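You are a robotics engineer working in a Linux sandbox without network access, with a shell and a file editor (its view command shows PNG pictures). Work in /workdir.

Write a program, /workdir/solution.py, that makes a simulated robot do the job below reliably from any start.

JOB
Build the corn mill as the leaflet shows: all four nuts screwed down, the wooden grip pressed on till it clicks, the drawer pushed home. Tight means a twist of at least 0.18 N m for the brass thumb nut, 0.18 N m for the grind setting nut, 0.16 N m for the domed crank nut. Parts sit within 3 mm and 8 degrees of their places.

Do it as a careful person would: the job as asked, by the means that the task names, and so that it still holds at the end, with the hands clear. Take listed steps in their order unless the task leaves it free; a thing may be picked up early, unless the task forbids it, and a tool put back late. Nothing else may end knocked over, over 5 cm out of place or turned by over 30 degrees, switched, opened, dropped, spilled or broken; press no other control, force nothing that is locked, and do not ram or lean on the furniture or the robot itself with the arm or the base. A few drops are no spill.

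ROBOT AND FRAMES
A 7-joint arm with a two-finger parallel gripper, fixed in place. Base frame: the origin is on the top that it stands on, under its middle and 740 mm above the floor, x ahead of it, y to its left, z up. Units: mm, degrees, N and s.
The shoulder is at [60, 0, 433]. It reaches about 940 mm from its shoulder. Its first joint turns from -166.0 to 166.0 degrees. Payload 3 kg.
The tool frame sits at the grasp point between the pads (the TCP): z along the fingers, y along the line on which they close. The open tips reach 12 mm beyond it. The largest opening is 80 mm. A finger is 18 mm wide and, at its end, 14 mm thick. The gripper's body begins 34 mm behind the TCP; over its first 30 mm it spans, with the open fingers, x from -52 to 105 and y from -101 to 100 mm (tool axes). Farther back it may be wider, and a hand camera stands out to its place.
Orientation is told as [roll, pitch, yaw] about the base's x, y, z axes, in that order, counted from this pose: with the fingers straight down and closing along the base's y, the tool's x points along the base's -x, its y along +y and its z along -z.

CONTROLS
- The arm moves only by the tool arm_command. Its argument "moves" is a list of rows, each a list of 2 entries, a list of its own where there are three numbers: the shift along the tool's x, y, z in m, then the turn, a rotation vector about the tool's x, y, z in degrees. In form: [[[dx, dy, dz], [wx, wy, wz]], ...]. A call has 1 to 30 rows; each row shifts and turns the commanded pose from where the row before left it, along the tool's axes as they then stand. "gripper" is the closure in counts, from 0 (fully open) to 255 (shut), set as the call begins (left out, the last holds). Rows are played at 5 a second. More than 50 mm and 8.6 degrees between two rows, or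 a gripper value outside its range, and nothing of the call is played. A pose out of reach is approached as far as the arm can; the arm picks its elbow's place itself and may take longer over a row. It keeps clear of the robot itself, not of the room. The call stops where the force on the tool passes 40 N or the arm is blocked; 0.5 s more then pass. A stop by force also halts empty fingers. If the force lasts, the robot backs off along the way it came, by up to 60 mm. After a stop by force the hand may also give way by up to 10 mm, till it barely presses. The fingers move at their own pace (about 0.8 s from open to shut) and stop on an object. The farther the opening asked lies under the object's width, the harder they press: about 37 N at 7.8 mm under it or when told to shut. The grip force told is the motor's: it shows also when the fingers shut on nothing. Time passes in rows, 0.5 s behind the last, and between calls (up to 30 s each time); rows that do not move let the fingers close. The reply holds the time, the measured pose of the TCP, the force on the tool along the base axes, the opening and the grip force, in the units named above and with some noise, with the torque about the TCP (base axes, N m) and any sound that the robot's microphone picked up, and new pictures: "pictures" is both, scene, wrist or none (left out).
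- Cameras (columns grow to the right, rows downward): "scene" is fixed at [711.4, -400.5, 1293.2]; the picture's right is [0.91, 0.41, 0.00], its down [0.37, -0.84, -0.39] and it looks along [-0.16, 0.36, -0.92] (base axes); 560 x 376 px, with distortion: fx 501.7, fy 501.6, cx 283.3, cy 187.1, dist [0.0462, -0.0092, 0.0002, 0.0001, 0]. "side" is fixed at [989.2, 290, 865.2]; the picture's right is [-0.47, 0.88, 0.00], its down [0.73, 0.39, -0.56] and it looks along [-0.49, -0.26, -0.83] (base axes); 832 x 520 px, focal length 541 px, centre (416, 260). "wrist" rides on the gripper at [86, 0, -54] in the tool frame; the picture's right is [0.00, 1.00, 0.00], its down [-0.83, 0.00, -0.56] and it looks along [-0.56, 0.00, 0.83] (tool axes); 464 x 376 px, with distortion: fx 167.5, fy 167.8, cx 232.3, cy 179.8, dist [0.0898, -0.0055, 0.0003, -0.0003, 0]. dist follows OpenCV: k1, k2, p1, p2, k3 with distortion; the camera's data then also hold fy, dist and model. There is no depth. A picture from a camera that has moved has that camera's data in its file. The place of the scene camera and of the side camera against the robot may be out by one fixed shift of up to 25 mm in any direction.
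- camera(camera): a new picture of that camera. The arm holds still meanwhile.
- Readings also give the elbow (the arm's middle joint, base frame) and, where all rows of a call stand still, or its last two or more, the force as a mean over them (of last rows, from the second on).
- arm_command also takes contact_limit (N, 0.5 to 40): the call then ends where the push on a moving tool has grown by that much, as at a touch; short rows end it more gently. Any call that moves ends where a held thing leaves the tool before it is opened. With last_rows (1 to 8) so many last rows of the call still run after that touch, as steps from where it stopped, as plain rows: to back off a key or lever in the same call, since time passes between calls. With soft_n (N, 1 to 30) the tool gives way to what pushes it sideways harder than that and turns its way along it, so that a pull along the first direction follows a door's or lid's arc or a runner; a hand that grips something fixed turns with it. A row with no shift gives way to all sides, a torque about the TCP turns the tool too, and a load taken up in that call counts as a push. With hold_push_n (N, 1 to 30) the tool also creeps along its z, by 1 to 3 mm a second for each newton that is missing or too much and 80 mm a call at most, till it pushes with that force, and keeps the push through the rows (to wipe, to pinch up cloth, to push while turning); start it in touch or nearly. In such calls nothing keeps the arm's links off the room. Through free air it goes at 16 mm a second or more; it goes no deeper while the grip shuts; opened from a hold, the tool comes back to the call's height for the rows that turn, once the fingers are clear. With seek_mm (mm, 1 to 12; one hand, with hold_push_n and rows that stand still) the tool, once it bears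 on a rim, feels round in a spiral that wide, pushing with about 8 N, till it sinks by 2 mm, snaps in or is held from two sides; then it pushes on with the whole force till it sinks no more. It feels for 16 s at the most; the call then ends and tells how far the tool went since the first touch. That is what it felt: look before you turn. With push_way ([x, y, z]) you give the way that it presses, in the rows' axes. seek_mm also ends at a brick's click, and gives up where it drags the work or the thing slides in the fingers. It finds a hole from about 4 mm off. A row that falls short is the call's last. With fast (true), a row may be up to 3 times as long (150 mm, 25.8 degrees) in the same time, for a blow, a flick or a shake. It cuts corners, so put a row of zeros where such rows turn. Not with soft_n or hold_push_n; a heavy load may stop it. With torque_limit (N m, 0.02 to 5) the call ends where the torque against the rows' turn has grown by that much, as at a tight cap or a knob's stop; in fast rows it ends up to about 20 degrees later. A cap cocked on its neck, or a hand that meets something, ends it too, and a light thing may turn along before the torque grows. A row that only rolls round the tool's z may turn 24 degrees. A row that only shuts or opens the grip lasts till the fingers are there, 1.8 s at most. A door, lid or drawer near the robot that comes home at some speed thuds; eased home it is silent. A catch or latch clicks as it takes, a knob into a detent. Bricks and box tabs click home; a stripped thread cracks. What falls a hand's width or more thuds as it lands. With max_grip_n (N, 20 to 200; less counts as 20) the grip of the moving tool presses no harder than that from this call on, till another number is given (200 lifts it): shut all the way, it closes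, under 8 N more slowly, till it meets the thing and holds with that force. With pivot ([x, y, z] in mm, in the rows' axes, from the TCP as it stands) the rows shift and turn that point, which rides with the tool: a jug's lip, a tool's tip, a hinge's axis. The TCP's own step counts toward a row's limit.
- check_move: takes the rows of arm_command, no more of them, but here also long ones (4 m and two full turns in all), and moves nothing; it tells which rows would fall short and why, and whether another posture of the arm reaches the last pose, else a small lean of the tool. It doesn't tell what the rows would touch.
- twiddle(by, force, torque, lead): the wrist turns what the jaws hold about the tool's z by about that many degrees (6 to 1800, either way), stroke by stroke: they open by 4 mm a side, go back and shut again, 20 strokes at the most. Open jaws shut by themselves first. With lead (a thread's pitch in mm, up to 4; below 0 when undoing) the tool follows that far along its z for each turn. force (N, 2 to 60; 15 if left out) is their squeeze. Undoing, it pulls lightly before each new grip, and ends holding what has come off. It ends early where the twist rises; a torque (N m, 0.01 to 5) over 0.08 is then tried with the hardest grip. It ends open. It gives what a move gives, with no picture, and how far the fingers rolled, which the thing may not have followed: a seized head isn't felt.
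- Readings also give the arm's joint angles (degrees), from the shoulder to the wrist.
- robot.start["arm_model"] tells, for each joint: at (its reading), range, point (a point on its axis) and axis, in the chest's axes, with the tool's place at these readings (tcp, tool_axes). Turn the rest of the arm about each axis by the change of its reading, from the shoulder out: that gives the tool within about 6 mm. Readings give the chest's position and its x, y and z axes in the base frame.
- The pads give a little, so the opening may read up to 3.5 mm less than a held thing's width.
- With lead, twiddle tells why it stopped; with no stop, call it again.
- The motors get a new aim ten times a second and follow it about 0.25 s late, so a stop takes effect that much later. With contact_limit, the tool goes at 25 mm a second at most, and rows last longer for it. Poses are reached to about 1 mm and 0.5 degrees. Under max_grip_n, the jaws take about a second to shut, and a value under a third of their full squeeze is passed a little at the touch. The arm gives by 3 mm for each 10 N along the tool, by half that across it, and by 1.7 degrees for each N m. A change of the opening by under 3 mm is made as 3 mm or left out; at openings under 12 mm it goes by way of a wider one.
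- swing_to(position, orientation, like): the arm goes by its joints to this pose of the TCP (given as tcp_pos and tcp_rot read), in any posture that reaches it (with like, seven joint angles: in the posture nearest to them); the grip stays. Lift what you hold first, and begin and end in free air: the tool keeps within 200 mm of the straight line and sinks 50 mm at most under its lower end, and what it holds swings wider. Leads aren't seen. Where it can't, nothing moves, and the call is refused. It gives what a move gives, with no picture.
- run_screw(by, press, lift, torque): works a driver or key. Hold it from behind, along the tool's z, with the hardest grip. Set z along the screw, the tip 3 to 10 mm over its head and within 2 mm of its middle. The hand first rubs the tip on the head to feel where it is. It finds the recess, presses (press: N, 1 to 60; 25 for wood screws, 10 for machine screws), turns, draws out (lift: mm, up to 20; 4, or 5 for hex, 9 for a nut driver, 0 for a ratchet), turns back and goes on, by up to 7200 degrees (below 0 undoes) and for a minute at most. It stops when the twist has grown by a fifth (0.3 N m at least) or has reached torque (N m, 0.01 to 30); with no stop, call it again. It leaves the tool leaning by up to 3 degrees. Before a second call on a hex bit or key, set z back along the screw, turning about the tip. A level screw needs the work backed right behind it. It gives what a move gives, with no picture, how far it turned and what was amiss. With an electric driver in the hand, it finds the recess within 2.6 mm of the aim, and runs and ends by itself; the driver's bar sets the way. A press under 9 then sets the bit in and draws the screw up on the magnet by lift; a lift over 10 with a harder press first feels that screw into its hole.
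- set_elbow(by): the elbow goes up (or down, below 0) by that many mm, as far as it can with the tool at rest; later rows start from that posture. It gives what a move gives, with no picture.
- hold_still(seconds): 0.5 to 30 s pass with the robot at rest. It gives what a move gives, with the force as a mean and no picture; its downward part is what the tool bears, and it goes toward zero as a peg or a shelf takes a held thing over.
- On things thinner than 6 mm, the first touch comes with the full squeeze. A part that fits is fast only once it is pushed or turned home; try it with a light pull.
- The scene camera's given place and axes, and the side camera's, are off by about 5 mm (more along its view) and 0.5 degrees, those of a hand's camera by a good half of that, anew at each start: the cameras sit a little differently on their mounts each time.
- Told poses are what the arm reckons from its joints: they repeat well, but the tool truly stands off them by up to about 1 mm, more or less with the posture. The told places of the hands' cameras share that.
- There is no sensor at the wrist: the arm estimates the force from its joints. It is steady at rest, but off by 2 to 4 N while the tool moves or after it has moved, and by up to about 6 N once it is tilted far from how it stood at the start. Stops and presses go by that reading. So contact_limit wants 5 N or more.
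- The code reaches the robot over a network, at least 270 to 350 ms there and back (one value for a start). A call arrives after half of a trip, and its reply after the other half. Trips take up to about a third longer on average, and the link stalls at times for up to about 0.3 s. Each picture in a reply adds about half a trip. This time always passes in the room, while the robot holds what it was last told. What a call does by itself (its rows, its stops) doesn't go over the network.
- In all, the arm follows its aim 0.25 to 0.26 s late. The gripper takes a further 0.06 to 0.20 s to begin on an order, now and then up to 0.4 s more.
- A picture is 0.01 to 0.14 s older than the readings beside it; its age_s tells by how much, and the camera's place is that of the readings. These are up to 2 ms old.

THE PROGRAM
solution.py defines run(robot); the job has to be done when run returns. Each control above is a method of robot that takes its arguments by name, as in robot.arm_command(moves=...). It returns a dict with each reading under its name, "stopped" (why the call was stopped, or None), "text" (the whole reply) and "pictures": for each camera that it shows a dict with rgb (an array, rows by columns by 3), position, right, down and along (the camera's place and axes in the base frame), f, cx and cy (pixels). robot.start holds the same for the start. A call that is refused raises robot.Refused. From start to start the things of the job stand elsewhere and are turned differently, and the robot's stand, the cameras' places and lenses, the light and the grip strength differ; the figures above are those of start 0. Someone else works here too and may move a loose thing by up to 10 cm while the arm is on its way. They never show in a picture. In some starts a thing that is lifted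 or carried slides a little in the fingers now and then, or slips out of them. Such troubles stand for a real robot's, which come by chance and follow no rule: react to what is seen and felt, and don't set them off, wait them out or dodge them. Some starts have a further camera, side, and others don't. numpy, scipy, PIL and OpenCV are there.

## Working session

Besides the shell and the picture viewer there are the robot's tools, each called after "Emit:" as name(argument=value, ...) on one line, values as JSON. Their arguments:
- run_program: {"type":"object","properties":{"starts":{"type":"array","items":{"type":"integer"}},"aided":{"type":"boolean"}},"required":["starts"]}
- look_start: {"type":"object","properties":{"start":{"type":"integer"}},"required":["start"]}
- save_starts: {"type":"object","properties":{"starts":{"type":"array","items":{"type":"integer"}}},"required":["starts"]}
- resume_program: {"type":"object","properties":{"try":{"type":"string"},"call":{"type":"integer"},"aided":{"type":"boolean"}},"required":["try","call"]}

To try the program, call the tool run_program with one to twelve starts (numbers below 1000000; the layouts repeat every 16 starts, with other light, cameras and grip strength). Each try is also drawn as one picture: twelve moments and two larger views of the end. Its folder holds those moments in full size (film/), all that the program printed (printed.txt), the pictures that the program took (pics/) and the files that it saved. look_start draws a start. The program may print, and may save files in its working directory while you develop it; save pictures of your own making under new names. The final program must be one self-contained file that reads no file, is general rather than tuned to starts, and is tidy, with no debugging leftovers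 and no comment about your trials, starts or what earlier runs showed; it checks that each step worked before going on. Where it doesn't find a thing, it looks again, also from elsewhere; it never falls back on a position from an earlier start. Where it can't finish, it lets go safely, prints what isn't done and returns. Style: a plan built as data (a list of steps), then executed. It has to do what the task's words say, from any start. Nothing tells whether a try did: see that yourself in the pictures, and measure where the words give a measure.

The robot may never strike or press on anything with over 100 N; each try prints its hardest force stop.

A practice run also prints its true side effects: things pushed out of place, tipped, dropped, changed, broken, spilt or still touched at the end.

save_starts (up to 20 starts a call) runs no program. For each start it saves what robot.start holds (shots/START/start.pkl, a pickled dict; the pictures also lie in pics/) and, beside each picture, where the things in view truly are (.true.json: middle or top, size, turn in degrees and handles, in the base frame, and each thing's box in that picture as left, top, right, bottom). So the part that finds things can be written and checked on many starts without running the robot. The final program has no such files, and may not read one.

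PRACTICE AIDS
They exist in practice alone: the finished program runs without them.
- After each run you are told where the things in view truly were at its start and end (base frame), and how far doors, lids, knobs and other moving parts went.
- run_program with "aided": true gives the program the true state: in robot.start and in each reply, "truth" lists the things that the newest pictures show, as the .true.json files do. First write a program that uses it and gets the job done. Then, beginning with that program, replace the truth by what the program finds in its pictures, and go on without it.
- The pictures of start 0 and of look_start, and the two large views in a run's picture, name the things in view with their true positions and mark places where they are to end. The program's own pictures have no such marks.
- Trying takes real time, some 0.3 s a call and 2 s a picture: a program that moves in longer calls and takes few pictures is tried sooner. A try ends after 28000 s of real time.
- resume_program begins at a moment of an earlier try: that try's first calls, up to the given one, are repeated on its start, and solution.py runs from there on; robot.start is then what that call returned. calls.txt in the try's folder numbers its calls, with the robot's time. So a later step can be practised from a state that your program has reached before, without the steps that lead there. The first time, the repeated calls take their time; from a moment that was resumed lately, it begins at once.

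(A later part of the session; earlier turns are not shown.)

View /workdir/dev/t.png

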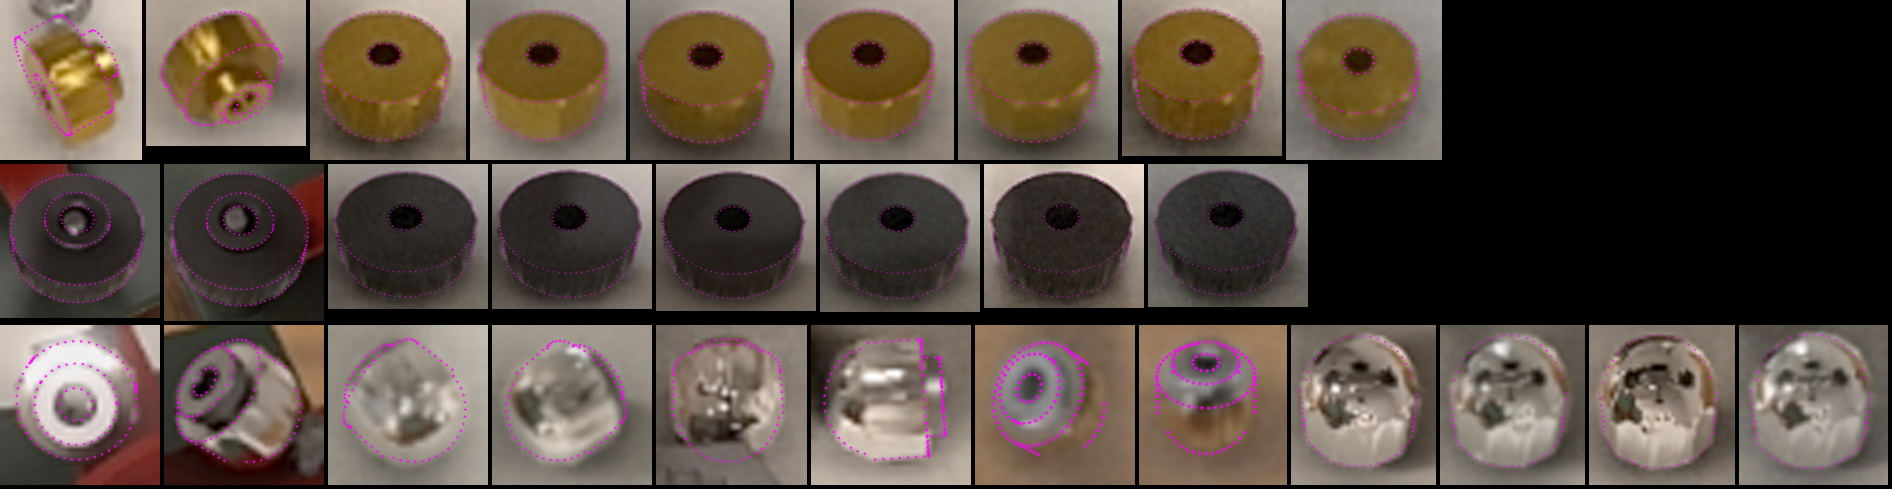

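```bash
cd /workdir && ls && wc -l src/*.py dev/*.py && cat src/a_core.py
```

```text
dev
pics
runs
shots
solution.py
src
start0
   283 src/a_core.py
    25 src/b_hand.py
   118 src/c_shapes.py
    55 src/d_fit.py
   106 src/d_gfind.py
   174 src/e_arm.py
   165 src/f_bench.py
    78 src/g_hold.py
   171 src/h_job.py
   175 src/i_steps.py
    11 dev/crop.py
    79 dev/dbg.py
    33 dev/exp.py
    23 dev/fit_body.py
    53 dev/fit_parts.py
    50 dev/lib0.py
    11 dev/lv.py
    16 dev/mk.py
    15 dev/mont.py
    22 dev/off.py
    13 dev/ov.py
     7 dev/ov2.py
    18 dev/p1.py
    13 dev/r1.py
    10 dev/s.py
    14 dev/t1.py
    39 dev/t10.py
    13 dev/t11.py
    15 dev/t12.py
    40 dev/t13.py
    23 dev/t2.py
    17 dev/t3.py
    17 dev/t4.py
    21 dev/t5.py
    12 dev/t6.py
    10 dev/t7.py
     8 dev/t8.py
     7 dev/t9.py
    10 dev/tagm.py
    82 dev/util.py
    12 dev/x1.py
    14 dev/x2.py
    15 dev/x3.py
    74 dev/x4.py
  2167 total
from collections.abc import Callable
from dataclasses import dataclass
from functools import cache, cached_property

import cv2
import numpy as np
from scipy import fft
from scipy.optimize import linear_sum_assignment
from scipy.spatial import ConvexHull
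from scipy.spatial.transform import Rotation

# ---------------------------------------------------------------- poses (4 x 4 matrices, mm and degrees)

UP = np.array([0.0, 0.0, 1.0])
DOWN = np.diag([-1.0, 1.0, -1.0, 1.0])


def pose(x=0.0, y=0.0, z=0.0, yaw=0.0, pitch=0.0, roll=0.0):
    matrix = np.eye(4)
    matrix[:3, :3] = Rotation.from_euler("xyz", [roll, pitch, yaw], degrees=True).as_matrix()
    matrix[:3, 3] = x, y, z
    return matrix


def twist(vector):
    """The pose of a shift (first three numbers) and a rotation vector (last three)."""
    matrix = np.eye(4)
    matrix[:3, :3] = Rotation.from_rotvec(vector[3:], degrees=True).as_matrix()
    matrix[:3, 3] = vector[:3]
    return matrix


def untwist(matrix):
    return np.r_[matrix[:3, 3], Rotation.from_matrix(matrix[:3, :3]).as_rotvec(degrees=True)]


def inverse(matrix):
    return np.linalg.inv(matrix)


def apply(matrix, points):
    return np.asarray(points, float) @ matrix[:3, :3].T + matrix[:3, 3]


def heading(matrix):
    return np.degrees(np.arctan2(matrix[1, 0], matrix[0, 0]))


def lean(matrix):
    return np.degrees(np.arccos(np.clip(matrix[2, 2], -1, 1)))


def wrap(angle, period=360.0):
    return (angle + period / 2) % period - period / 2


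def unit(vector):
    return vector / (np.linalg.norm(vector, axis=-1, keepdims=True) + 1e-9)


# ---------------------------------------------------------------- outline models

def rectangle(x0, x1, y0, y1):
    return [(x0, y0), (x1, y0), (x1, y1), (x0, y1)]


def regular(sides, radius, phase=0.0, at=(0.0, 0.0)):
    angles = np.radians(phase + np.arange(sides) * 360.0 / sides)
    return np.c_[np.cos(angles), np.sin(angles)] * radius + at


class Shape:
    """A thing's creases and round flanks, with the convex solids that can hide them."""

    def __init__(self, spacing=2.0):
        self.spacing = spacing
        self.points, self.tangents = np.zeros((0, 3)), np.zeros((0, 3))
        self.flanks, self.balls, self.solids, self.hulls = [], [], [], []

    def add(self, points, tangents):
        self.points = np.vstack([self.points, points])
        self.tangents = np.vstack([self.tangents, np.broadcast_to(tangents, np.shape(points))])
        return self

    def shares(self, length):
        count = max(2, int(length / self.spacing + 0.37))
        return ((np.arange(count) + 0.5) / count)[:, None]

    def line(self, a, b):
        a, b = np.array(a, float), np.array(b, float)
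        return self.add(a + self.shares(np.linalg.norm(b - a)) * (b - a), unit(b - a))

    def loop(self, corners, z):
        for a, b in zip(corners, np.roll(corners, -1, axis=0)):
            self.line((*a, z), (*b, z))
        return self

    def circle(self, radius, z, at=(0.0, 0.0)):
        angle = 2 * np.pi * self.shares(max(2 * np.pi * radius, 12 * self.spacing))
        cos, sin = np.cos(angle), np.sin(angle)
        return self.add(np.c_[at[0] + radius * cos, at[1] + radius * sin, 0 * cos + z], np.c_[-sin, cos, 0 * cos])

    def solid(self, corners):
        hull = ConvexHull(corners)
        self.hulls.append(hull)
        self.solids.append(hull.equations[np.unique(hull.equations.round(4), axis=0, return_index=True)[1]])
        return self

    @cached_property
    def corners(self):
        return np.vstack([hull.points for hull in self.hulls])

    @cached_property
    def cloud(self):
        """Points spread over the solids' faces."""
        points = []
        for a, b, c in (hull.points[face] for hull in self.hulls for face in hull.simplices):
            count = int(np.linalg.norm([a - b, b - c, c - a], axis=1).max() / (2 * self.spacing)) + 1
            u, v = np.array(np.triu_indices(count + 1))[..., None] / count
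            points.append(a + u * (b - a) + (1 - v) * (c - a))
        points = np.vstack(points)
        return points[np.unique(np.round(points / self.spacing), axis=0, return_index=True)[1]]

    def way_out(self, points, direction, margin):
        """How far the solids, grown by the margin, must go in that direction to leave the points behind."""
        way = 0.0
        for planes in self.solids:
            rate = 1e-9 - planes[:, :3] @ direction
            bounds = (margin - planes[:, 3] - points @ planes[:, :3].T) / rate
            enter, leave = bounds[:, rate < 0].max(axis=1), bounds[:, rate > 0].min(axis=1)
            way = leave[leave > enter].max(initial=way)
        return way

    def block(self, corners, z0, z1):
        return self.solid([(*corner, z) for corner in corners for z in (z0, z1)])

    def prism(self, corners, z0, z1):
        for corner in corners:
            self.line((*corner, z0), (*corner, z1))
        return self.loop(corners, z0).loop(corners, z1).block(corners, z0, z1)

    def lathe(self, profile, at=(0.0, 0.0), rims=(0, -1)):
        """A turned form, from (radius, z) pairs going up; rims lists the pairs that show as creases."""
        for (r0, z0), (r1, z1) in zip(profile, profile[1:]):
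            self.flanks.append((at, r0, z0, r1, z1))
            self.solid([(*c, z) for r, z in ((r0, z0), (r1, z1)) for c in regular(14, r, 0, at)])
        for index in rims:
            self.circle(*profile[index], at)
        return self

    def ball(self, radius, z):
        self.balls.append((np.array([0.0, 0.0, z]), radius))
        rings = [(radius * np.cos(angle), z + radius * np.sin(angle)) for angle in np.radians([-70, -35, 0, 35, 70])]
        return self.solid([(*corner, height) for r, height in rings for corner in regular(10, r)])

    def edges(self, eye):
        """The creases, and the contours of flanks and balls as seen from the eye."""
        points, tangents = [self.points], [self.tangents]
        for centre, radius in self.balls:
            sight, share = unit(eye - centre), radius / np.linalg.norm(eye - centre)
            across = unit(np.cross(sight, (0.01, 0.02, 1.0)))
            angle = 2 * np.pi * self.shares(2 * np.pi * radius)
            spokes = np.cos(angle) * across + np.sin(angle) * np.cross(sight, across)
            points.append(centre + radius * (share * sight + np.sqrt(max(1 - share ** 2, 0)) * spokes))
            tangents.append(np.cross(sight, spokes))
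        for at, r0, z0, r1, z1 in self.flanks:
            towards = eye[:2] - at
            cosine = (r0 + (r1 - r0) * (eye[2] - z0) / (z1 - z0)) / (np.linalg.norm(towards) + 1e-9)
            for side in (-1, 1) if abs(cosine) < 0.97 else ():
                angle = np.arctan2(towards[1], towards[0]) + side * np.arccos(cosine)
                a, b = (np.array([at[0] + r * np.cos(angle), at[1] + r * np.sin(angle), z])
                        for r, z in ((r0, z0), (r1, z1)))
                points.append(a + self.shares(np.hypot(r1 - r0, z1 - z0)) * (b - a))
                tangents.append(np.broadcast_to(unit(b - a), points[-1].shape))
        return np.vstack(points), np.vstack(tangents)

    def hides(self, points, eye, margin=-0.25):
        """Which of the points lie behind one of the solids, grown by the margin."""
        hidden = np.zeros(len(points), bool)
        for planes in self.solids:
            start = points @ planes[:, :3].T + planes[:, 3] - margin
            end = eye @ planes[:, :3].T + planes[:, 3] - margin
            crossing = start / np.where(np.abs(start - end) < 1e-9, 1e-9, start - end)
            enter = np.where(start > 0, np.where(end > 0, 2.0, crossing), 0.0).max(axis=1)
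            leave = np.where((start <= 0) & (end > 0), crossing, 1.0).min(axis=1)
            hidden |= enter < leave
        return hidden


# ---------------------------------------------------------------- pictures

class View:
    """A picture with its camera; a hand camera's view also knows where the tool stood."""

    def __init__(self, picture, tool=None, opening=None):
        self.rgb = np.asarray(picture["rgb"])
        self.image = cv2.GaussianBlur(self.rgb.astype(np.float32), (0, 0), 0.6)
        axes = np.array([picture["right"], picture["down"], picture["along"]], float).T
        self.told = np.eye(4)
        self.told[:3, :3] = Rotation.from_matrix(axes).as_matrix()
        self.told[:3, 3] = picture["position"]
        self.focal = np.array([picture["f"], picture.get("fy", picture["f"])])
        self.centre = np.array([picture["cx"], picture["cy"]])
        self.dist = np.array(picture.get("dist", np.zeros(5)), float)
        self.tool, self.opening = tool, opening
        self.camera = self.told
        self.clear = np.ones(self.rgb.shape[:2], np.float32)
        darkest = self.image.min(axis=2)
        white = self.image[darkest >= np.percentile(darkest, 85)].mean(axis=0)
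        self.tint = np.float32(np.log((self.image + 10) / (white + 10)) @ [[1, 0, 0], [-1, -1, 1], [0, 1, 0]])

    def correct(self, mount):
        self.camera = self.told @ mount
        return self

    def pixels(self, local):
        """The pixels of points given in the camera's own axes."""
        depth = np.maximum(local[..., 2], 1.0)
        x, y = np.clip(local[..., 0] / depth, -2, 2), np.clip(local[..., 1] / depth, -2, 2)
        k1, k2, p1, p2, k3 = self.dist
        r2 = x * x + y * y
        gain = 1 + r2 * (k1 + r2 * (k2 + r2 * k3))
        bent = np.stack([x * gain + 2 * p1 * x * y + p2 * (r2 + 2 * x * x),
                         y * gain + p1 * (r2 + 2 * y * y) + 2 * p2 * x * y], axis=-1)
        return bent * self.focal + self.centre

    def project(self, points):
        return self.pixels(apply(inverse(self.camera), points))

    def inside(self, pixels, border=3):
        height, width = self.rgb.shape[:2]
        return ((pixels >= border) & (pixels <= (width - 1 - border, height - 1 - border))).all(axis=-1)

    def sample(self, pixels, image=None):
        pixels = pixels.astype(np.float32)
        return cv2.remap(self.image if image is None else image, pixels[..., 0], pixels[..., 1],
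                         cv2.INTER_CUBIC, borderMode=cv2.BORDER_REPLICATE)

    def covers(self, others):
        """The things that may stand in the line of sight: the given ones, and the hand."""
        hand_parts = () if self.tool is None else (PALM_COVER, fingers(round(self.opening)))
        return [*others, *((shape, self.tool) for shape in hand_parts)]

    def mask(self, others=()):
        """Notes which pixels show neither the hand nor one of the others."""
        height, width = self.rgb.shape[:2]
        pixels = np.dstack(np.meshgrid(np.arange(2.0, width, 4), np.arange(2.0, height, 4)))
        rays = cv2.undistortPoints(((pixels - self.centre) / self.focal).reshape(-1, 1, 2), np.eye(3), self.dist)
        far = apply(self.camera, 2000 * np.c_[rays[:, 0], np.ones(len(rays))])
        hidden = np.zeros(len(far), bool)
        for other, there in self.covers(others):
            hidden |= other.hides(apply(inverse(there), far), apply(inverse(there), self.camera[:3, 3]), 2.0)
        self.clear = cv2.resize(np.float32(~hidden).reshape(pixels.shape[:2]), (width, height))
        return self

    def outline(self, shape, place, others=()):
        """The shape's visible edge points (in its own axes), their pixels and their normals."""
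        eye = self.camera[:3, 3]
        own_eye = apply(inverse(place), eye)
        points, tangents = shape.edges(own_eye)
        world = apply(place, points)
        pixels = self.project(world)
        along = self.project(apply(place, points + 0.5 * tangents)) - pixels
        keep = self.inside(pixels) & ~shape.hides(points, own_eye)
        keep &= (world - eye) @ self.camera[:3, 2] > 20
        for other, there in self.covers(others):
            back = inverse(there)
            keep &= ~other.hides(apply(back, world), apply(back, eye), 0.8)
        return np.flatnonzero(keep), points[keep], pixels[keep], unit(along[keep]) @ [[0, 1], [-1, 0]]

    def find_edges(self, pixels, normals, reach):
        """How far along each normal the nearest clear edge lies, and how clear it is (0 to 1)."""
        steps = np.arange(-np.ceil(2 * reach) - 2, np.ceil(2 * reach) + 2.5) / 2
        profile = self.sample(pixels[:, None] + steps[:, None] * normals[:, None])
        slope = np.linalg.norm(profile[:, 2:] - profile[:, :-2], axis=2)
        before, middle, after = slope[:, :-2], slope[:, 1:-1], slope[:, 2:]
        peaks = (middle >= before) & (middle > after)
        merit = peaks * np.sqrt(middle) * np.exp(-(steps[2:-2] / reach) ** 2)
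        rows, best = np.arange(len(pixels)), merit.argmax(axis=1)
        before, middle, after = before[rows, best], middle[rows, best], after[rows, best]
        offset = steps[2:-2][best] + 0.25 * (before - after) / np.minimum(before - 2 * middle + after, -1e-6)
        found = peaks[rows, best]
        return np.where(found, offset, 0.0), found * middle ** 2 / (middle ** 2 + 8.0 ** 2)
```

```bash
cd /workdir && cat src/b_hand.py src/c_shapes.py src/d_fit.py
```

```text
# ---------------------------------------------------------------- the hand, in the tool's axes

@cache
def fingers(opening):
    shape = Shape()
    for side in (-1, 1):
        def level(z, inner, outer, half):
            return [(x, side * (opening / 2 + y), z) for x in (-half, half) for y in (inner, outer)]
        shape.solid(level(12.5, -0.5, 14.5, 9.5) + level(-10, -0.5, 18, 9.5))
        shape.solid(level(-6, 2, 18, 9.5) + level(-40, 6, 28, 11))
    return shape


def palm_shape():
    """The gripper's body with the box on its one side, the camera on its other, and the wrist."""
    bar = [(17, 96, -33.5), (19, 101, -55), (24, 103, -80), (32, 103, -100), (32, 103, -130)]
    shape = Shape().solid([(sx * x, sy * y, z) for x, y, z in bar for sx in (-1, 1) for sy in (-1, 1)])
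    shape.block(rectangle(-53, -20, -25, 25), -100, -41).block(rectangle(75, 107, -20, 20), -100, -48)
    return shape.block(rectangle(20, 90, -18, 18), -110, -70).block(regular(8, 62), -280, -110)


PALM = palm_shape()
PALM_COVER = Shape().block(rectangle(-32, 32, -104, 104), -90, -37)


# ---------------------------------------------------------------- the kit

BOARD, STUD_X, CRANK_LENGTH = 8.0, 83.1, 104.5


def body_shape():
    """Origin on the table under the spindle; the drawer's opening faces -y."""
    shape = Shape(3.0)
    shape.prism(rectangle(-98.3, 98.3, -65.9, 65.9), 74.5, 80)
    shape.prism(rectangle(-99.8, 99.8, -84.8, 75.1), 0, 11)
    shape.prism(rectangle(-80.7, 80.7, -65, 65), 12, 74.5)
    slot = [(-45.4, -65, 12), (-45.4, -65, 58), (45.4, -65, 58), (45.4, -65, 12)]
    for a, b in zip(slot, slot[1:]):
        shape.line(a, b)
    shape.spacing = 1.5
    shape.lathe([(39.3, 80), (39.3, 91.5)]).loop(regular(6, 32.0, 30), 91.5)
    for x in (-STUD_X, STUD_X):
        shape.lathe([(12.9, 80), (10, 87), (10, 103.6)], (x, 0)).lathe([(2.5, 103.6), (2.5, 125)], (x, 0), (-1,))
    shape.lathe([(4.9, 82), (4.9, 167)], rims=(-1,)).prism(regular(4, 5.0, 45), 167, 176.5)
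    return shape.lathe([(2.9, 176.5), (2.9, 191.5)], rims=(-1,))


def drawer_shape():
    """Origin under the middle of the front panel's inner face; the box runs along +y."""
    shape = Shape(2.5).prism(rectangle(-43.6, 43.6, 0, 116), 0, 43).loop(rectangle(-38.9, 38.9, 0, 110.5), 43)
    return shape.prism(rectangle(-49, 49, -8, 0), 0, 44.5)


def ring_shape():
    shape = Shape(2.0).loop(regular(6, 30, 30), 0.5).loop(regular(6, 29.2, 30), 23.7).circle(19.8, 23.7)
    for corner in regular(6, 30, 30):
        shape.line((*corner, 1), (*corner, 23))
    return shape.block(regular(6, 30, 30), 0.5, 23)


def hopper_shape():
    shape = Shape(2.0).lathe([(22, 5.5), (45.8, 28.4), (45.8, 41.8)], rims=(1, 2)).circle(43.4, 41.8)
    for side in (-1, 1):
        shape.prism(rectangle(side * 31, side * 96, -11.9, 11.9), 0, 4.5).circle(3.6, 4.5, (side * STUD_X, 0))
    return shape


def crank_shape():
    """Origin under the square hole; the arm runs along +x."""
    shape = Shape(1.5).lathe([(12.7, 0), (12.7, 11.5)]).loop(regular(4, 5.1, 45), 11.5)
    shape.prism(rectangle(11, CRANK_LENGTH - 8, -6.9, 6.9), 1.2, 9.6)
    end = (CRANK_LENGTH, 0)
    return shape.lathe([(11, 1), (11, 9.6)], end).lathe([(4, 9.6), (4, 27)], end, (-1,))


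def nut_shape(radius, height, bore):
    return Shape(1.5).lathe([(radius, 0), (radius, height)]).circle(bore, 0).circle(bore, height)


def leaflet_shape():
    """Origin under the middle of the lower edge; the sheet leans back towards +y."""
    shape = Shape(6.0).solid([(x, y, z) for x in (-210, 210) for y, z in ((0, 0), (0, 4), (150, 264), (195, 0))])
    for side in (-210, 210):
        shape.line((side, 0, 4), (side, 150, 264))
    return shape.line((-210, 0, 4), (210, 0, 4)).line((-200, 50, 90.7), (200, 50, 90.7))


def spots(radius, z):
    return [(*corner, z) for corner in regular(8, radius, 10)]


@dataclass(frozen=True, eq=False)
class Kind:
    """What a part looks like. The tint is log red/green, log blue/green and log green/white, at the probes."""
    name: str
    shape: Shape
    probes: list
    tint: tuple
    tint_spread: tuple = (0.06, 0.07, 0.3)
    period: float = 0.0  # the turn after which it looks the same; 0 for a round part
    laid_out: float = BOARD  # the height at which it stands in the kit
    tumbles: tuple = ()  # the ways other than upright in which it can lie, as (pitch, roll)
    two_faced: bool = False  # whether it is the same upside down

    @cached_property
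    def middle(self):
        return (self.shape.corners.min(axis=0) + self.shape.corners.max(axis=0)) / 2

    def rests(self, floor):
        """Its poses on a level floor, the upright one first."""
        turns = [pose(pitch=pitch, roll=roll) for pitch, roll in self.tumbles]
        return [pose(z=floor)] + [pose(z=floor - apply(turn, self.shape.corners)[:, 2].min()) @ turn for turn in turns]

    def slack(self, across, up=0.0, tip=0.0, turn=4.0):
        return np.array([across, across, up, tip, tip, turn if self.period else 0.0])


BODY = Kind("body", body_shape(), [(x, y, 80) for x in (-60, -45, 45, 60) for y in (-50, -25, 25, 50)],
            (-0.1, -0.02, -1.05), (0.07, 0.07, 0.45), 360, 0.0)
LEAFLET = Kind("leaflet", leaflet_shape(), [(x, y, 4 + 1.73 * y) for x in range(-200, 201, 25) for y in (5, 12)],
               (0, 0, -0.15), (0.07, 0.07, 0.35), 360, 0.0)
DRAWER = Kind("drawer", drawer_shape(), [(x, y, 30) for x in (-30, 0, 30) for y in (15, 45, 75, 100)],
              (0.26, -0.37, -0.9), (0.08, 0.12, 0.35), 360)
SPRING = Kind("spring", Shape(1.5).lathe([(8.1, 0), (8.1, 15)]), spots(5, 8),
              (0.01, 0, -0.65), (0.06, 0.07, 0.4), tumbles=((90, 0),), two_faced=True)
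RING = Kind("ring burr", ring_shape(), spots(23, 20),
            (0, 0.01, -0.7), (0.06, 0.07, 0.5), 60, tumbles=((90, 0), (180, 0)))
CONE = Kind("cone burr", Shape(1.5).lathe([(16.6, 0), (9.1, 23), (9.1, 54)]).circle(5.3, 54),
            spots(7, 12) + spots(6, 35), (0.03, -0.01, -0.8), tumbles=((98, 0),))
HOPPER = Kind("hopper", hopper_shape(), spots(36, 28) + [(x, 0, 4) for x in (-70, -60, 60, 70)],
              (1.05, -0.09, -1.45), (0.3, 0.15, 0.5), 180, 14.0)
THUMB_NUT = Kind("thumb nut", nut_shape(12.1, 16.2, 3.1), spots(8, 12),
                 (0.21, -0.8, -0.8), (0.12, 0.25, 0.9), tumbles=((90, 0),), two_faced=True)
GRIND_NUT = Kind("grind nut", nut_shape(20.2, 15.2, 5), spots(13, 12),
                 (0.02, 0.04, -1.4), (0.07, 0.08, 0.4), tumbles=((90, 0),), two_faced=True)
CRANK = Kind("crank", crank_shape(), [(x, 0, 7) for x in range(15, 100, 10)],
             (-0.05, 0, -0.9), (0.07, 0.07, 0.4), 360, 18.0, tumbles=((0, 92), (0, -92)))
DOMED_NUT = Kind("domed nut", Shape(1.5).lathe([(11.3, 2.2), (11.3, 12)], rims=(0,)).ball(10.9, 12.3), spots(4, 15),
                 (0.02, -0.02, -0.45), tumbles=((90, 0), (150, 0)))
GRIP = Kind("wooden grip", Shape(1.5).lathe([(8.7, 0), (8.5, 8), (13.2, 19)], rims=(0,)).ball(14.2, 24.5),
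            spots(7, 24), (0.24, -0.37, -0.5), (0.06, 0.11, 0.35), tumbles=((77, 0),))


# ---------------------------------------------------------------- fitting outlines to pictures

def fit(views, shape, place, slack, reaches=(4, 3, 2, 2, 1.5, 1.5), others=(), mount=None):
    """Pulls the shape's outline onto the pictures' edges.

    slack gives, for the shape's three shifts and three turns, how far each may be off (0 holds it).
    With a mount, the hand camera's seat is fitted too. Returns the place, the share of the outline
    that lies on edges, and the mount."""
    slack = np.r_[slack, np.zeros(6) if mount is None else (4, 4, 4, 0.6, 0.6, 0.6)]
    free = np.flatnonzero(slack)
    nudges = [twist(np.eye(6)[index % 6] * 1e-3) for index in free]
    start, moved, support = (place, mount), np.zeros(12), 0.0
    for reach in reaches:
        slopes, offsets, clarity = [], [], []
        for view in views:
            if mount is not None:
                view.correct(mount)
            _, points, pixels, normals = view.outline(shape, place, others)
            if len(points) < 8:
                continue
            seen = inverse(view.camera) @ place
            shifted = [seen @ nudge if index < 6 else inverse(nudge) @ seen for index, nudge in zip(free, nudges)]
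            slopes.append(np.array([((view.pixels(apply(matrix, points)) - pixels) * normals).sum(axis=1) * 1e3
                                    for matrix in shifted]).T)
            offset, clear = view.find_edges(pixels, normals, reach)
            offsets.append(offset)
            clarity.append(clear)
        if not slopes:
            return place, 0.0, mount
        slopes, offsets, clarity = np.vstack(slopes), np.hstack(offsets), np.hstack(clarity)
        step, stiffness = np.zeros(len(free)), 1.0 / slack[free] ** 2
        for _ in range(5):
            weight = clarity / (1 + ((offsets - slopes @ step) / (0.35 * reach)) ** 2) ** 2
            step = np.linalg.solve(slopes.T @ (slopes * weight[:, None]) + np.diag(stiffness),
                                   slopes.T @ (weight * offsets) - stiffness * moved[free])
        moved[free] += step
        place = start[0] @ twist(moved[:6])
        mount = None if mount is None else start[1] @ twist(moved[6:])
        support = float(np.mean(clarity * (np.abs(offsets - slopes @ step) < 0.8)))
    return place, support, mount


def hunt(views, shape, starts, slack, others=(), rounds=3):
    """The best fit from the starts, begun anew close by for as long as that betters it, as (support, place)."""
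    best = -1.0, None
    for _ in range(rounds + 1):
        place, support, _ = max((fit(views, shape, start, slack, others=others) for start in starts),
                                key=lambda result: result[1])
        if support < best[0] + 0.015:
            break
        best = support, place
        starts = [place @ twist(sign * step) for step in np.diag(slack) if step.any() for sign in (-1, 1)]
    return best
```

```bash
cd /workdir && cat src/d_gfind.py src/e_arm.py
```

```text
# ---------------------------------------------------------------- searching pictures for a part

def likeness(kind, tint):
    return 1 / (1 + (((tint - kind.tint) / kind.tint_spread) ** 2).sum(axis=-1) / 6) ** 2


def colour_match(views, kind, place):
    tints = []
    for view in views:
        pixels = view.project(apply(place, kind.probes))[None]
        seen = view.inside(pixels) & (view.sample(pixels, view.clear) > 0.9)
        if seen.mean() > 0.5:
            tints.append(np.median(view.sample(pixels, view.tint)[seen], axis=0))
    return float(likeness(kind, np.median(tints, axis=0))) if tints else 0.0


def upright_slack(kind, shift):
    return shift, shift, 0, 0, 0, 4 if kind.period else 0


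class Search:
    """Looks for upright parts in a square of the table, in all the given views at once."""

    def __init__(self, views, middle, half, cell=2.0, others=()):
        self.views, self.cell, self.others, self.layers = [view.mask(others) for view in views], cell, others, {}
        self.steps = cell * np.arange(fft.next_fast_len(int(2 * half / cell)))
        self.corner = np.array(middle[:2], float) - self.steps[-1] / 2
        x, y = np.meshgrid(*(2 * [np.linspace(-1, 1, len(self.steps))]))
        self.odds = np.clip(3.7 - 3 * np.hypot(x, y), 0, 1)

    def cell_of(self, points):
        return tuple(np.clip(np.round((points[..., :2] - self.corner) / self.cell).astype(int), 0, len(self.steps) - 1).T[::-1])

    def rule_out(self, shape, place):
        """Leaves the room that a known thing takes up out of the search."""
        taken = np.zeros(self.odds.shape, np.uint8)
        taken[self.cell_of(apply(place, shape.cloud))] = 1
        self.odds[cv2.dilate(taken, np.ones((2 * int(7 / self.cell) + 1,) * 2, np.uint8)) > 0] = 0

    def layer(self, height):
        """The views laid onto a level plane: the edges' doubled angles (as a spectrum), and the tints."""
        if height not in self.layers:
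            x, y = np.meshgrid(self.corner[0] + self.steps, self.corner[1] + self.steps)
            grid = np.dstack([x, y, 0 * x + height])
            edges, tints, weights = 0j * x, 0 * grid, 0 * x + 1e-9
            for view in self.views:
                local = apply(inverse(view.camera), grid)
                pixels = view.pixels(local)
                fineness = np.minimum(view.focal[0] / np.maximum(local[..., 2], 1), 1.0)
                steepness = np.clip((view.camera[2, 3] - height) / np.linalg.norm(local, axis=2), 0, 1)
                seen = view.inside(pixels) & (local[..., 2] > 30) & (view.sample(pixels, view.clear) > 0.9)
                weight = seen * (fineness * steepness) ** 2
                flat = view.sample(pixels, np.log(view.image + 25))
                slope = cv2.Sobel(flat, -1, 1, 0) + 1j * cv2.Sobel(flat, -1, 0, 1)
                edges += weight * (slope ** 2).sum(axis=2) / ((np.abs(slope) ** 2).sum(axis=2) + 0.36)
                tints += weight[..., None] * view.sample(pixels, view.tint)
                weights += weight
            self.layers[height] = fft.fft2(np.complex64(edges / (weights + 0.03))), tints / weights[..., None]
        return self.layers[height]

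    def pattern(self, places, values):
        image = np.zeros((len(self.steps),) * 2, np.complex64)
        cells = places / self.cell
        np.add.at(image, (np.round(cells.imag).astype(int), np.round(cells.real).astype(int)), values)
        return np.conj(fft.fft2(image))

    def guesses(self, kind, floor, count):
        """The places where the part's outline from above and its colour match best."""
        eye = np.array([0.0, 0.0, 2000.0])
        points, tangents = kind.shape.edges(eye)
        keep = (np.abs(tangents[:, 2]) < 0.5) & ~kind.shape.hides(points, eye)
        places, normals = points[keep, :2] @ (1, 1j), tangents[keep, :2] @ (1j, -1)
        levels = 8 * np.round((points[keep, 2] + floor) / 8)
        probes = np.array(kind.probes, float)
        colours = fft.fft2(np.float32(likeness(kind, self.layer(8 * np.round((probes[:, 2].mean() + floor) / 8))[1])))
        yaws = np.arange(0, kind.period or 1, np.degrees(2.5 * self.cell / np.abs(places).max()))
        scores = []
        for turn in np.exp(1j * np.radians(yaws)):
            spectrum = colours * self.pattern(probes[:, :2] @ (1, 1j) * turn, 0.4 / len(probes))
            for level in np.unique(levels):
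                mine = levels == level
                spectrum += self.layer(level)[0] * self.pattern(places[mine] * turn,
                                                                (normals[mine] * turn) ** 2 / len(places))
            scores.append(cv2.GaussianBlur(fft.ifft2(spectrum).real, (0, 0), 0.7) * self.odds)
        scores, apart = np.array(scores), int(12 / self.cell)
        for _ in range(count):
            index, row, column = np.unravel_index(scores.argmax(), scores.shape)
            yield pose(*self.corner + self.steps[[column, row]], floor, yaws[index])
            alike = np.abs(wrap(yaws - yaws[index], kind.period or 360)) < 40
            scores[alike, max(row - apart, 0):row + apart + 1, max(column - apart, 0):column + apart + 1] = -1

    def find(self, kind, floor=None, count=12):
        """(merit, place) pairs, the best first."""
        found = []
        for place in self.guesses(kind, kind.rests[0] if floor is None else floor, count):
            seeing = [view for view in self.views if colour_match([view], kind, place) > 0]
            views = sorted(seeing, key=lambda view: np.linalg.norm(view.camera[:3, 3] - place[:3, 3]))[:4]
            if views:
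                scale = max(1.0, views[0].focal[0] / np.linalg.norm(views[0].camera[:3, 3] - place[:3, 3]))
                place, support, _ = fit(views, kind.shape, place, upright_slack(kind, 6),
                                        np.array([4, 3, 2, 1.5]) * scale, self.others)
                merit = support * (0.3 + 0.7 * colour_match(views, kind, place))
                found.append((merit * self.odds[self.cell_of(place[:3, 3])], place))
        return sorted(found, key=lambda pair: -pair[0])


# ---------------------------------------------------------------- the arm

SHOULDER = np.array([60.0, 0.0])
CROSSING_HEIGHT = 260.0


class Trouble(Exception):
    """Something did not go as it should."""


def hand(point, yaw, pitch=0.0, roll=0.0):
    """The tool's pose with the fingers down. At yaw 0 they close along y and the camera looks towards +x."""
    return pose(*point, yaw, pitch, roll) @ DOWN


def raised(matrix, height):
    return pose(z=height) @ matrix


def backed(tool, way):
    return tool @ pose(z=-way)


def tilt(tool):
    return lean(tool @ DOWN)


def bearing(point):
    return np.degrees(np.arctan2(point[1] - SHOULDER[1], point[0] - SHOULDER[0]))


def to_polar(tool):
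    """Distance and bearing from the shoulder, height, the wrist's turn, and the tilt as a rotation vector."""
    azimuth = bearing(tool[:3, 3])
    turn = Rotation.from_matrix((pose(yaw=-azimuth) @ tool @ DOWN)[:3, :3])
    _, _, z, w = turn.as_quat()
    spin = wrap(np.degrees(2 * np.arctan2(z, w)) - 60) + 60
    leaning = (turn * Rotation.from_euler("z", -spin, degrees=True)).as_rotvec(degrees=True)
    return np.array([np.linalg.norm(tool[:2, 3] - SHOULDER), azimuth, tool[2, 3], spin, *leaning[:2]])


def from_polar(polar):
    distance, azimuth, height, spin, tilt_x, tilt_y = polar
    return pose(*SHOULDER, 0, azimuth) @ twist([distance, 0, height, tilt_x, tilt_y, 0]) @ pose(yaw=spin) @ DOWN


def strain(tool):
    """How awkward a pose is for the arm: by its tilt, the wrist's distance and the wrist's turn."""
    distance = np.linalg.norm(backed(tool, 210)[:2, 3] - SHOULDER)
    spin = abs(to_polar(tool)[3] - 45)
    return (tilt(tool) + 0.02 * abs(distance - 480) + max(abs(distance - 480) - 280, 0)
            + 0.03 * spin + max(spin - 140, 0))


def line_path(start, end, step=30.0, turn=7.0):
    """Poses along the straight line, one for each row."""
    rotation = untwist(inverse(start) @ end)[3:]
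    shift = end[:3, 3] - start[:3, 3]
    count = int(np.ceil(max(np.linalg.norm(shift) / step, np.linalg.norm(rotation) / turn, 1e-6)))
    return [pose(*shift * share) @ start @ twist(np.r_[0, 0, 0, rotation * share])
            for share in np.arange(1, count + 1) / count]


def arc_path(start, end, step=42.0, turn=7.5):
    """Poses on a way round the robot's foot, with the wrist turning the way that its joint allows."""
    a, b = to_polar(start), to_polar(end)
    change = b - a
    length = np.linalg.norm([change[0], np.radians(change[1]) * max(a[0], b[0]), change[2]])
    angle = np.linalg.norm([change[1] + change[3], *change[4:]]) + 0.3 * abs(change[1])
    count = int(np.ceil(max(length / step, angle / turn, 1e-6)))
    return [from_polar(a + change * share) for share in np.arange(1, count + 1) / count]


def above(tool):
    """The pose over the given one from which the hand can cross the table."""
    polar = to_polar(tool)
    polar[0], polar[2] = np.clip(polar[0], 330, 700), max(polar[2], CROSSING_HEIGHT)
    return from_polar(polar)


def route(start, end):
    return line_path(start, above(start)) + arc_path(above(start), above(end)) + line_path(above(end), end)


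def rows_of(start, path):
    """The rows for a path, and the pose that they end at. The robot takes shifts in whole tenths of a mm."""
    rows = []
    for end in path:
        step = untwist(inverse(start) @ end)
        shift, turn = step[:3].round(1), step[3:].round(2)
        rows.append([(shift / 1000).tolist(), turn.tolist()])
        start = start @ twist(np.r_[shift, turn])
    return rows, start


def nearest_on(path, tool):
    fine = [between for a, b in zip(path, path[1:]) for between in line_path(a, b, 0.1)]
    return min(fine, key=lambda between: np.linalg.norm(between[:3, 3] - tool[:3, 3]))


def closure(opening):
    return int(round(255 * (1 - opening / 80)))


class Arm:
    """Keeps track of the commanded pose (aim) and the measured one (tool)."""

    def __init__(self, robot):
        self.robot = robot
        self.read(robot.start)
        self.aim = self.tool

    def read(self, reply):
        self.reply = reply
        roll, pitch, yaw = reply["tcp_rot"]
        self.tool = hand(reply["tcp_pos"], yaw, pitch, roll)
        self.opening = reply["gripper_width"]
        self.force = np.array(reply["wrist_force"], float)

    def call(self, control, **arguments):
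        """Runs a control that moves the arm in its own way."""
        self.read(getattr(self.robot, control)(**arguments))
        self.aim = self.tool
        return self.reply

    def follow(self, path, **options):
        """Plays the poses as rows; tells whether the arm got through them."""
        for first in range(0, len(path), 30):
            piece = path[first:first + 30]
            start, (rows, self.aim) = self.aim, rows_of(self.aim, piece)
            self.read(self.robot.arm_command(moves=rows, **options))
            if self.reply["stopped"] or "out of reach" in self.reply["text"]:
                on_line = "on the row's line" in self.reply["text"]
                self.aim = nearest_on([start, *piece], self.tool) if on_line else self.tool
                return False
        if "hold_push_n" in options or "soft_n" in options:
            self.aim = self.tool
        return True

    def line(self, end, step=30.0, turn=7.0, rest=0, **options):
        return self.follow(line_path(self.aim, end, step, turn) + [end] * rest, **options)

    def move(self, path, **options):
        """Follows a path through free air and comes to rest at its end."""
        if not self.follow(path + path[-1:], **options):
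            miss = untwist(inverse(self.tool) @ path[-1])
            if self.reply["stopped"] or np.linalg.norm(miss[:3]) > 10 or np.linalg.norm(miss[3:]) > 10:
                raise Trouble(f"the arm did not get there ({self.reply['stopped'] or 'out of reach'})")
        note("landed", (self.tool[:3, 3] - path[-1][:3, 3]).round(1), change(path[-1], self.tool)[3:])
        self.aim = self.tool

    def go(self, end, **options):
        self.move(line_path(self.aim, end), **options)

    def travel(self, end, **options):
        self.move(route(self.aim, end), **options)

    def reaches(self, path):
        rows, _ = rows_of(self.aim, path[::-len(path) // 30][::-1])
        try:
            return "every row is in reach" in self.robot.check_move(moves=rows)["text"]
        except self.robot.Refused:
            return False

    def jaws(self, opening):
        self.follow([self.aim], gripper=closure(opening))

    def roll(self, angle, opening, lead, **options):
        """Sets the jaws, then rolls about the tool's axis as a screw of that lead does."""
        shares = np.linspace(0, 1, int(np.ceil(abs(angle) / 23.5)) + 1)
        path = [self.aim @ pose(z=lead * angle * share / 360, yaw=angle * share) for share in shares]
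        return self.follow(path, gripper=closure(opening), **options)
```

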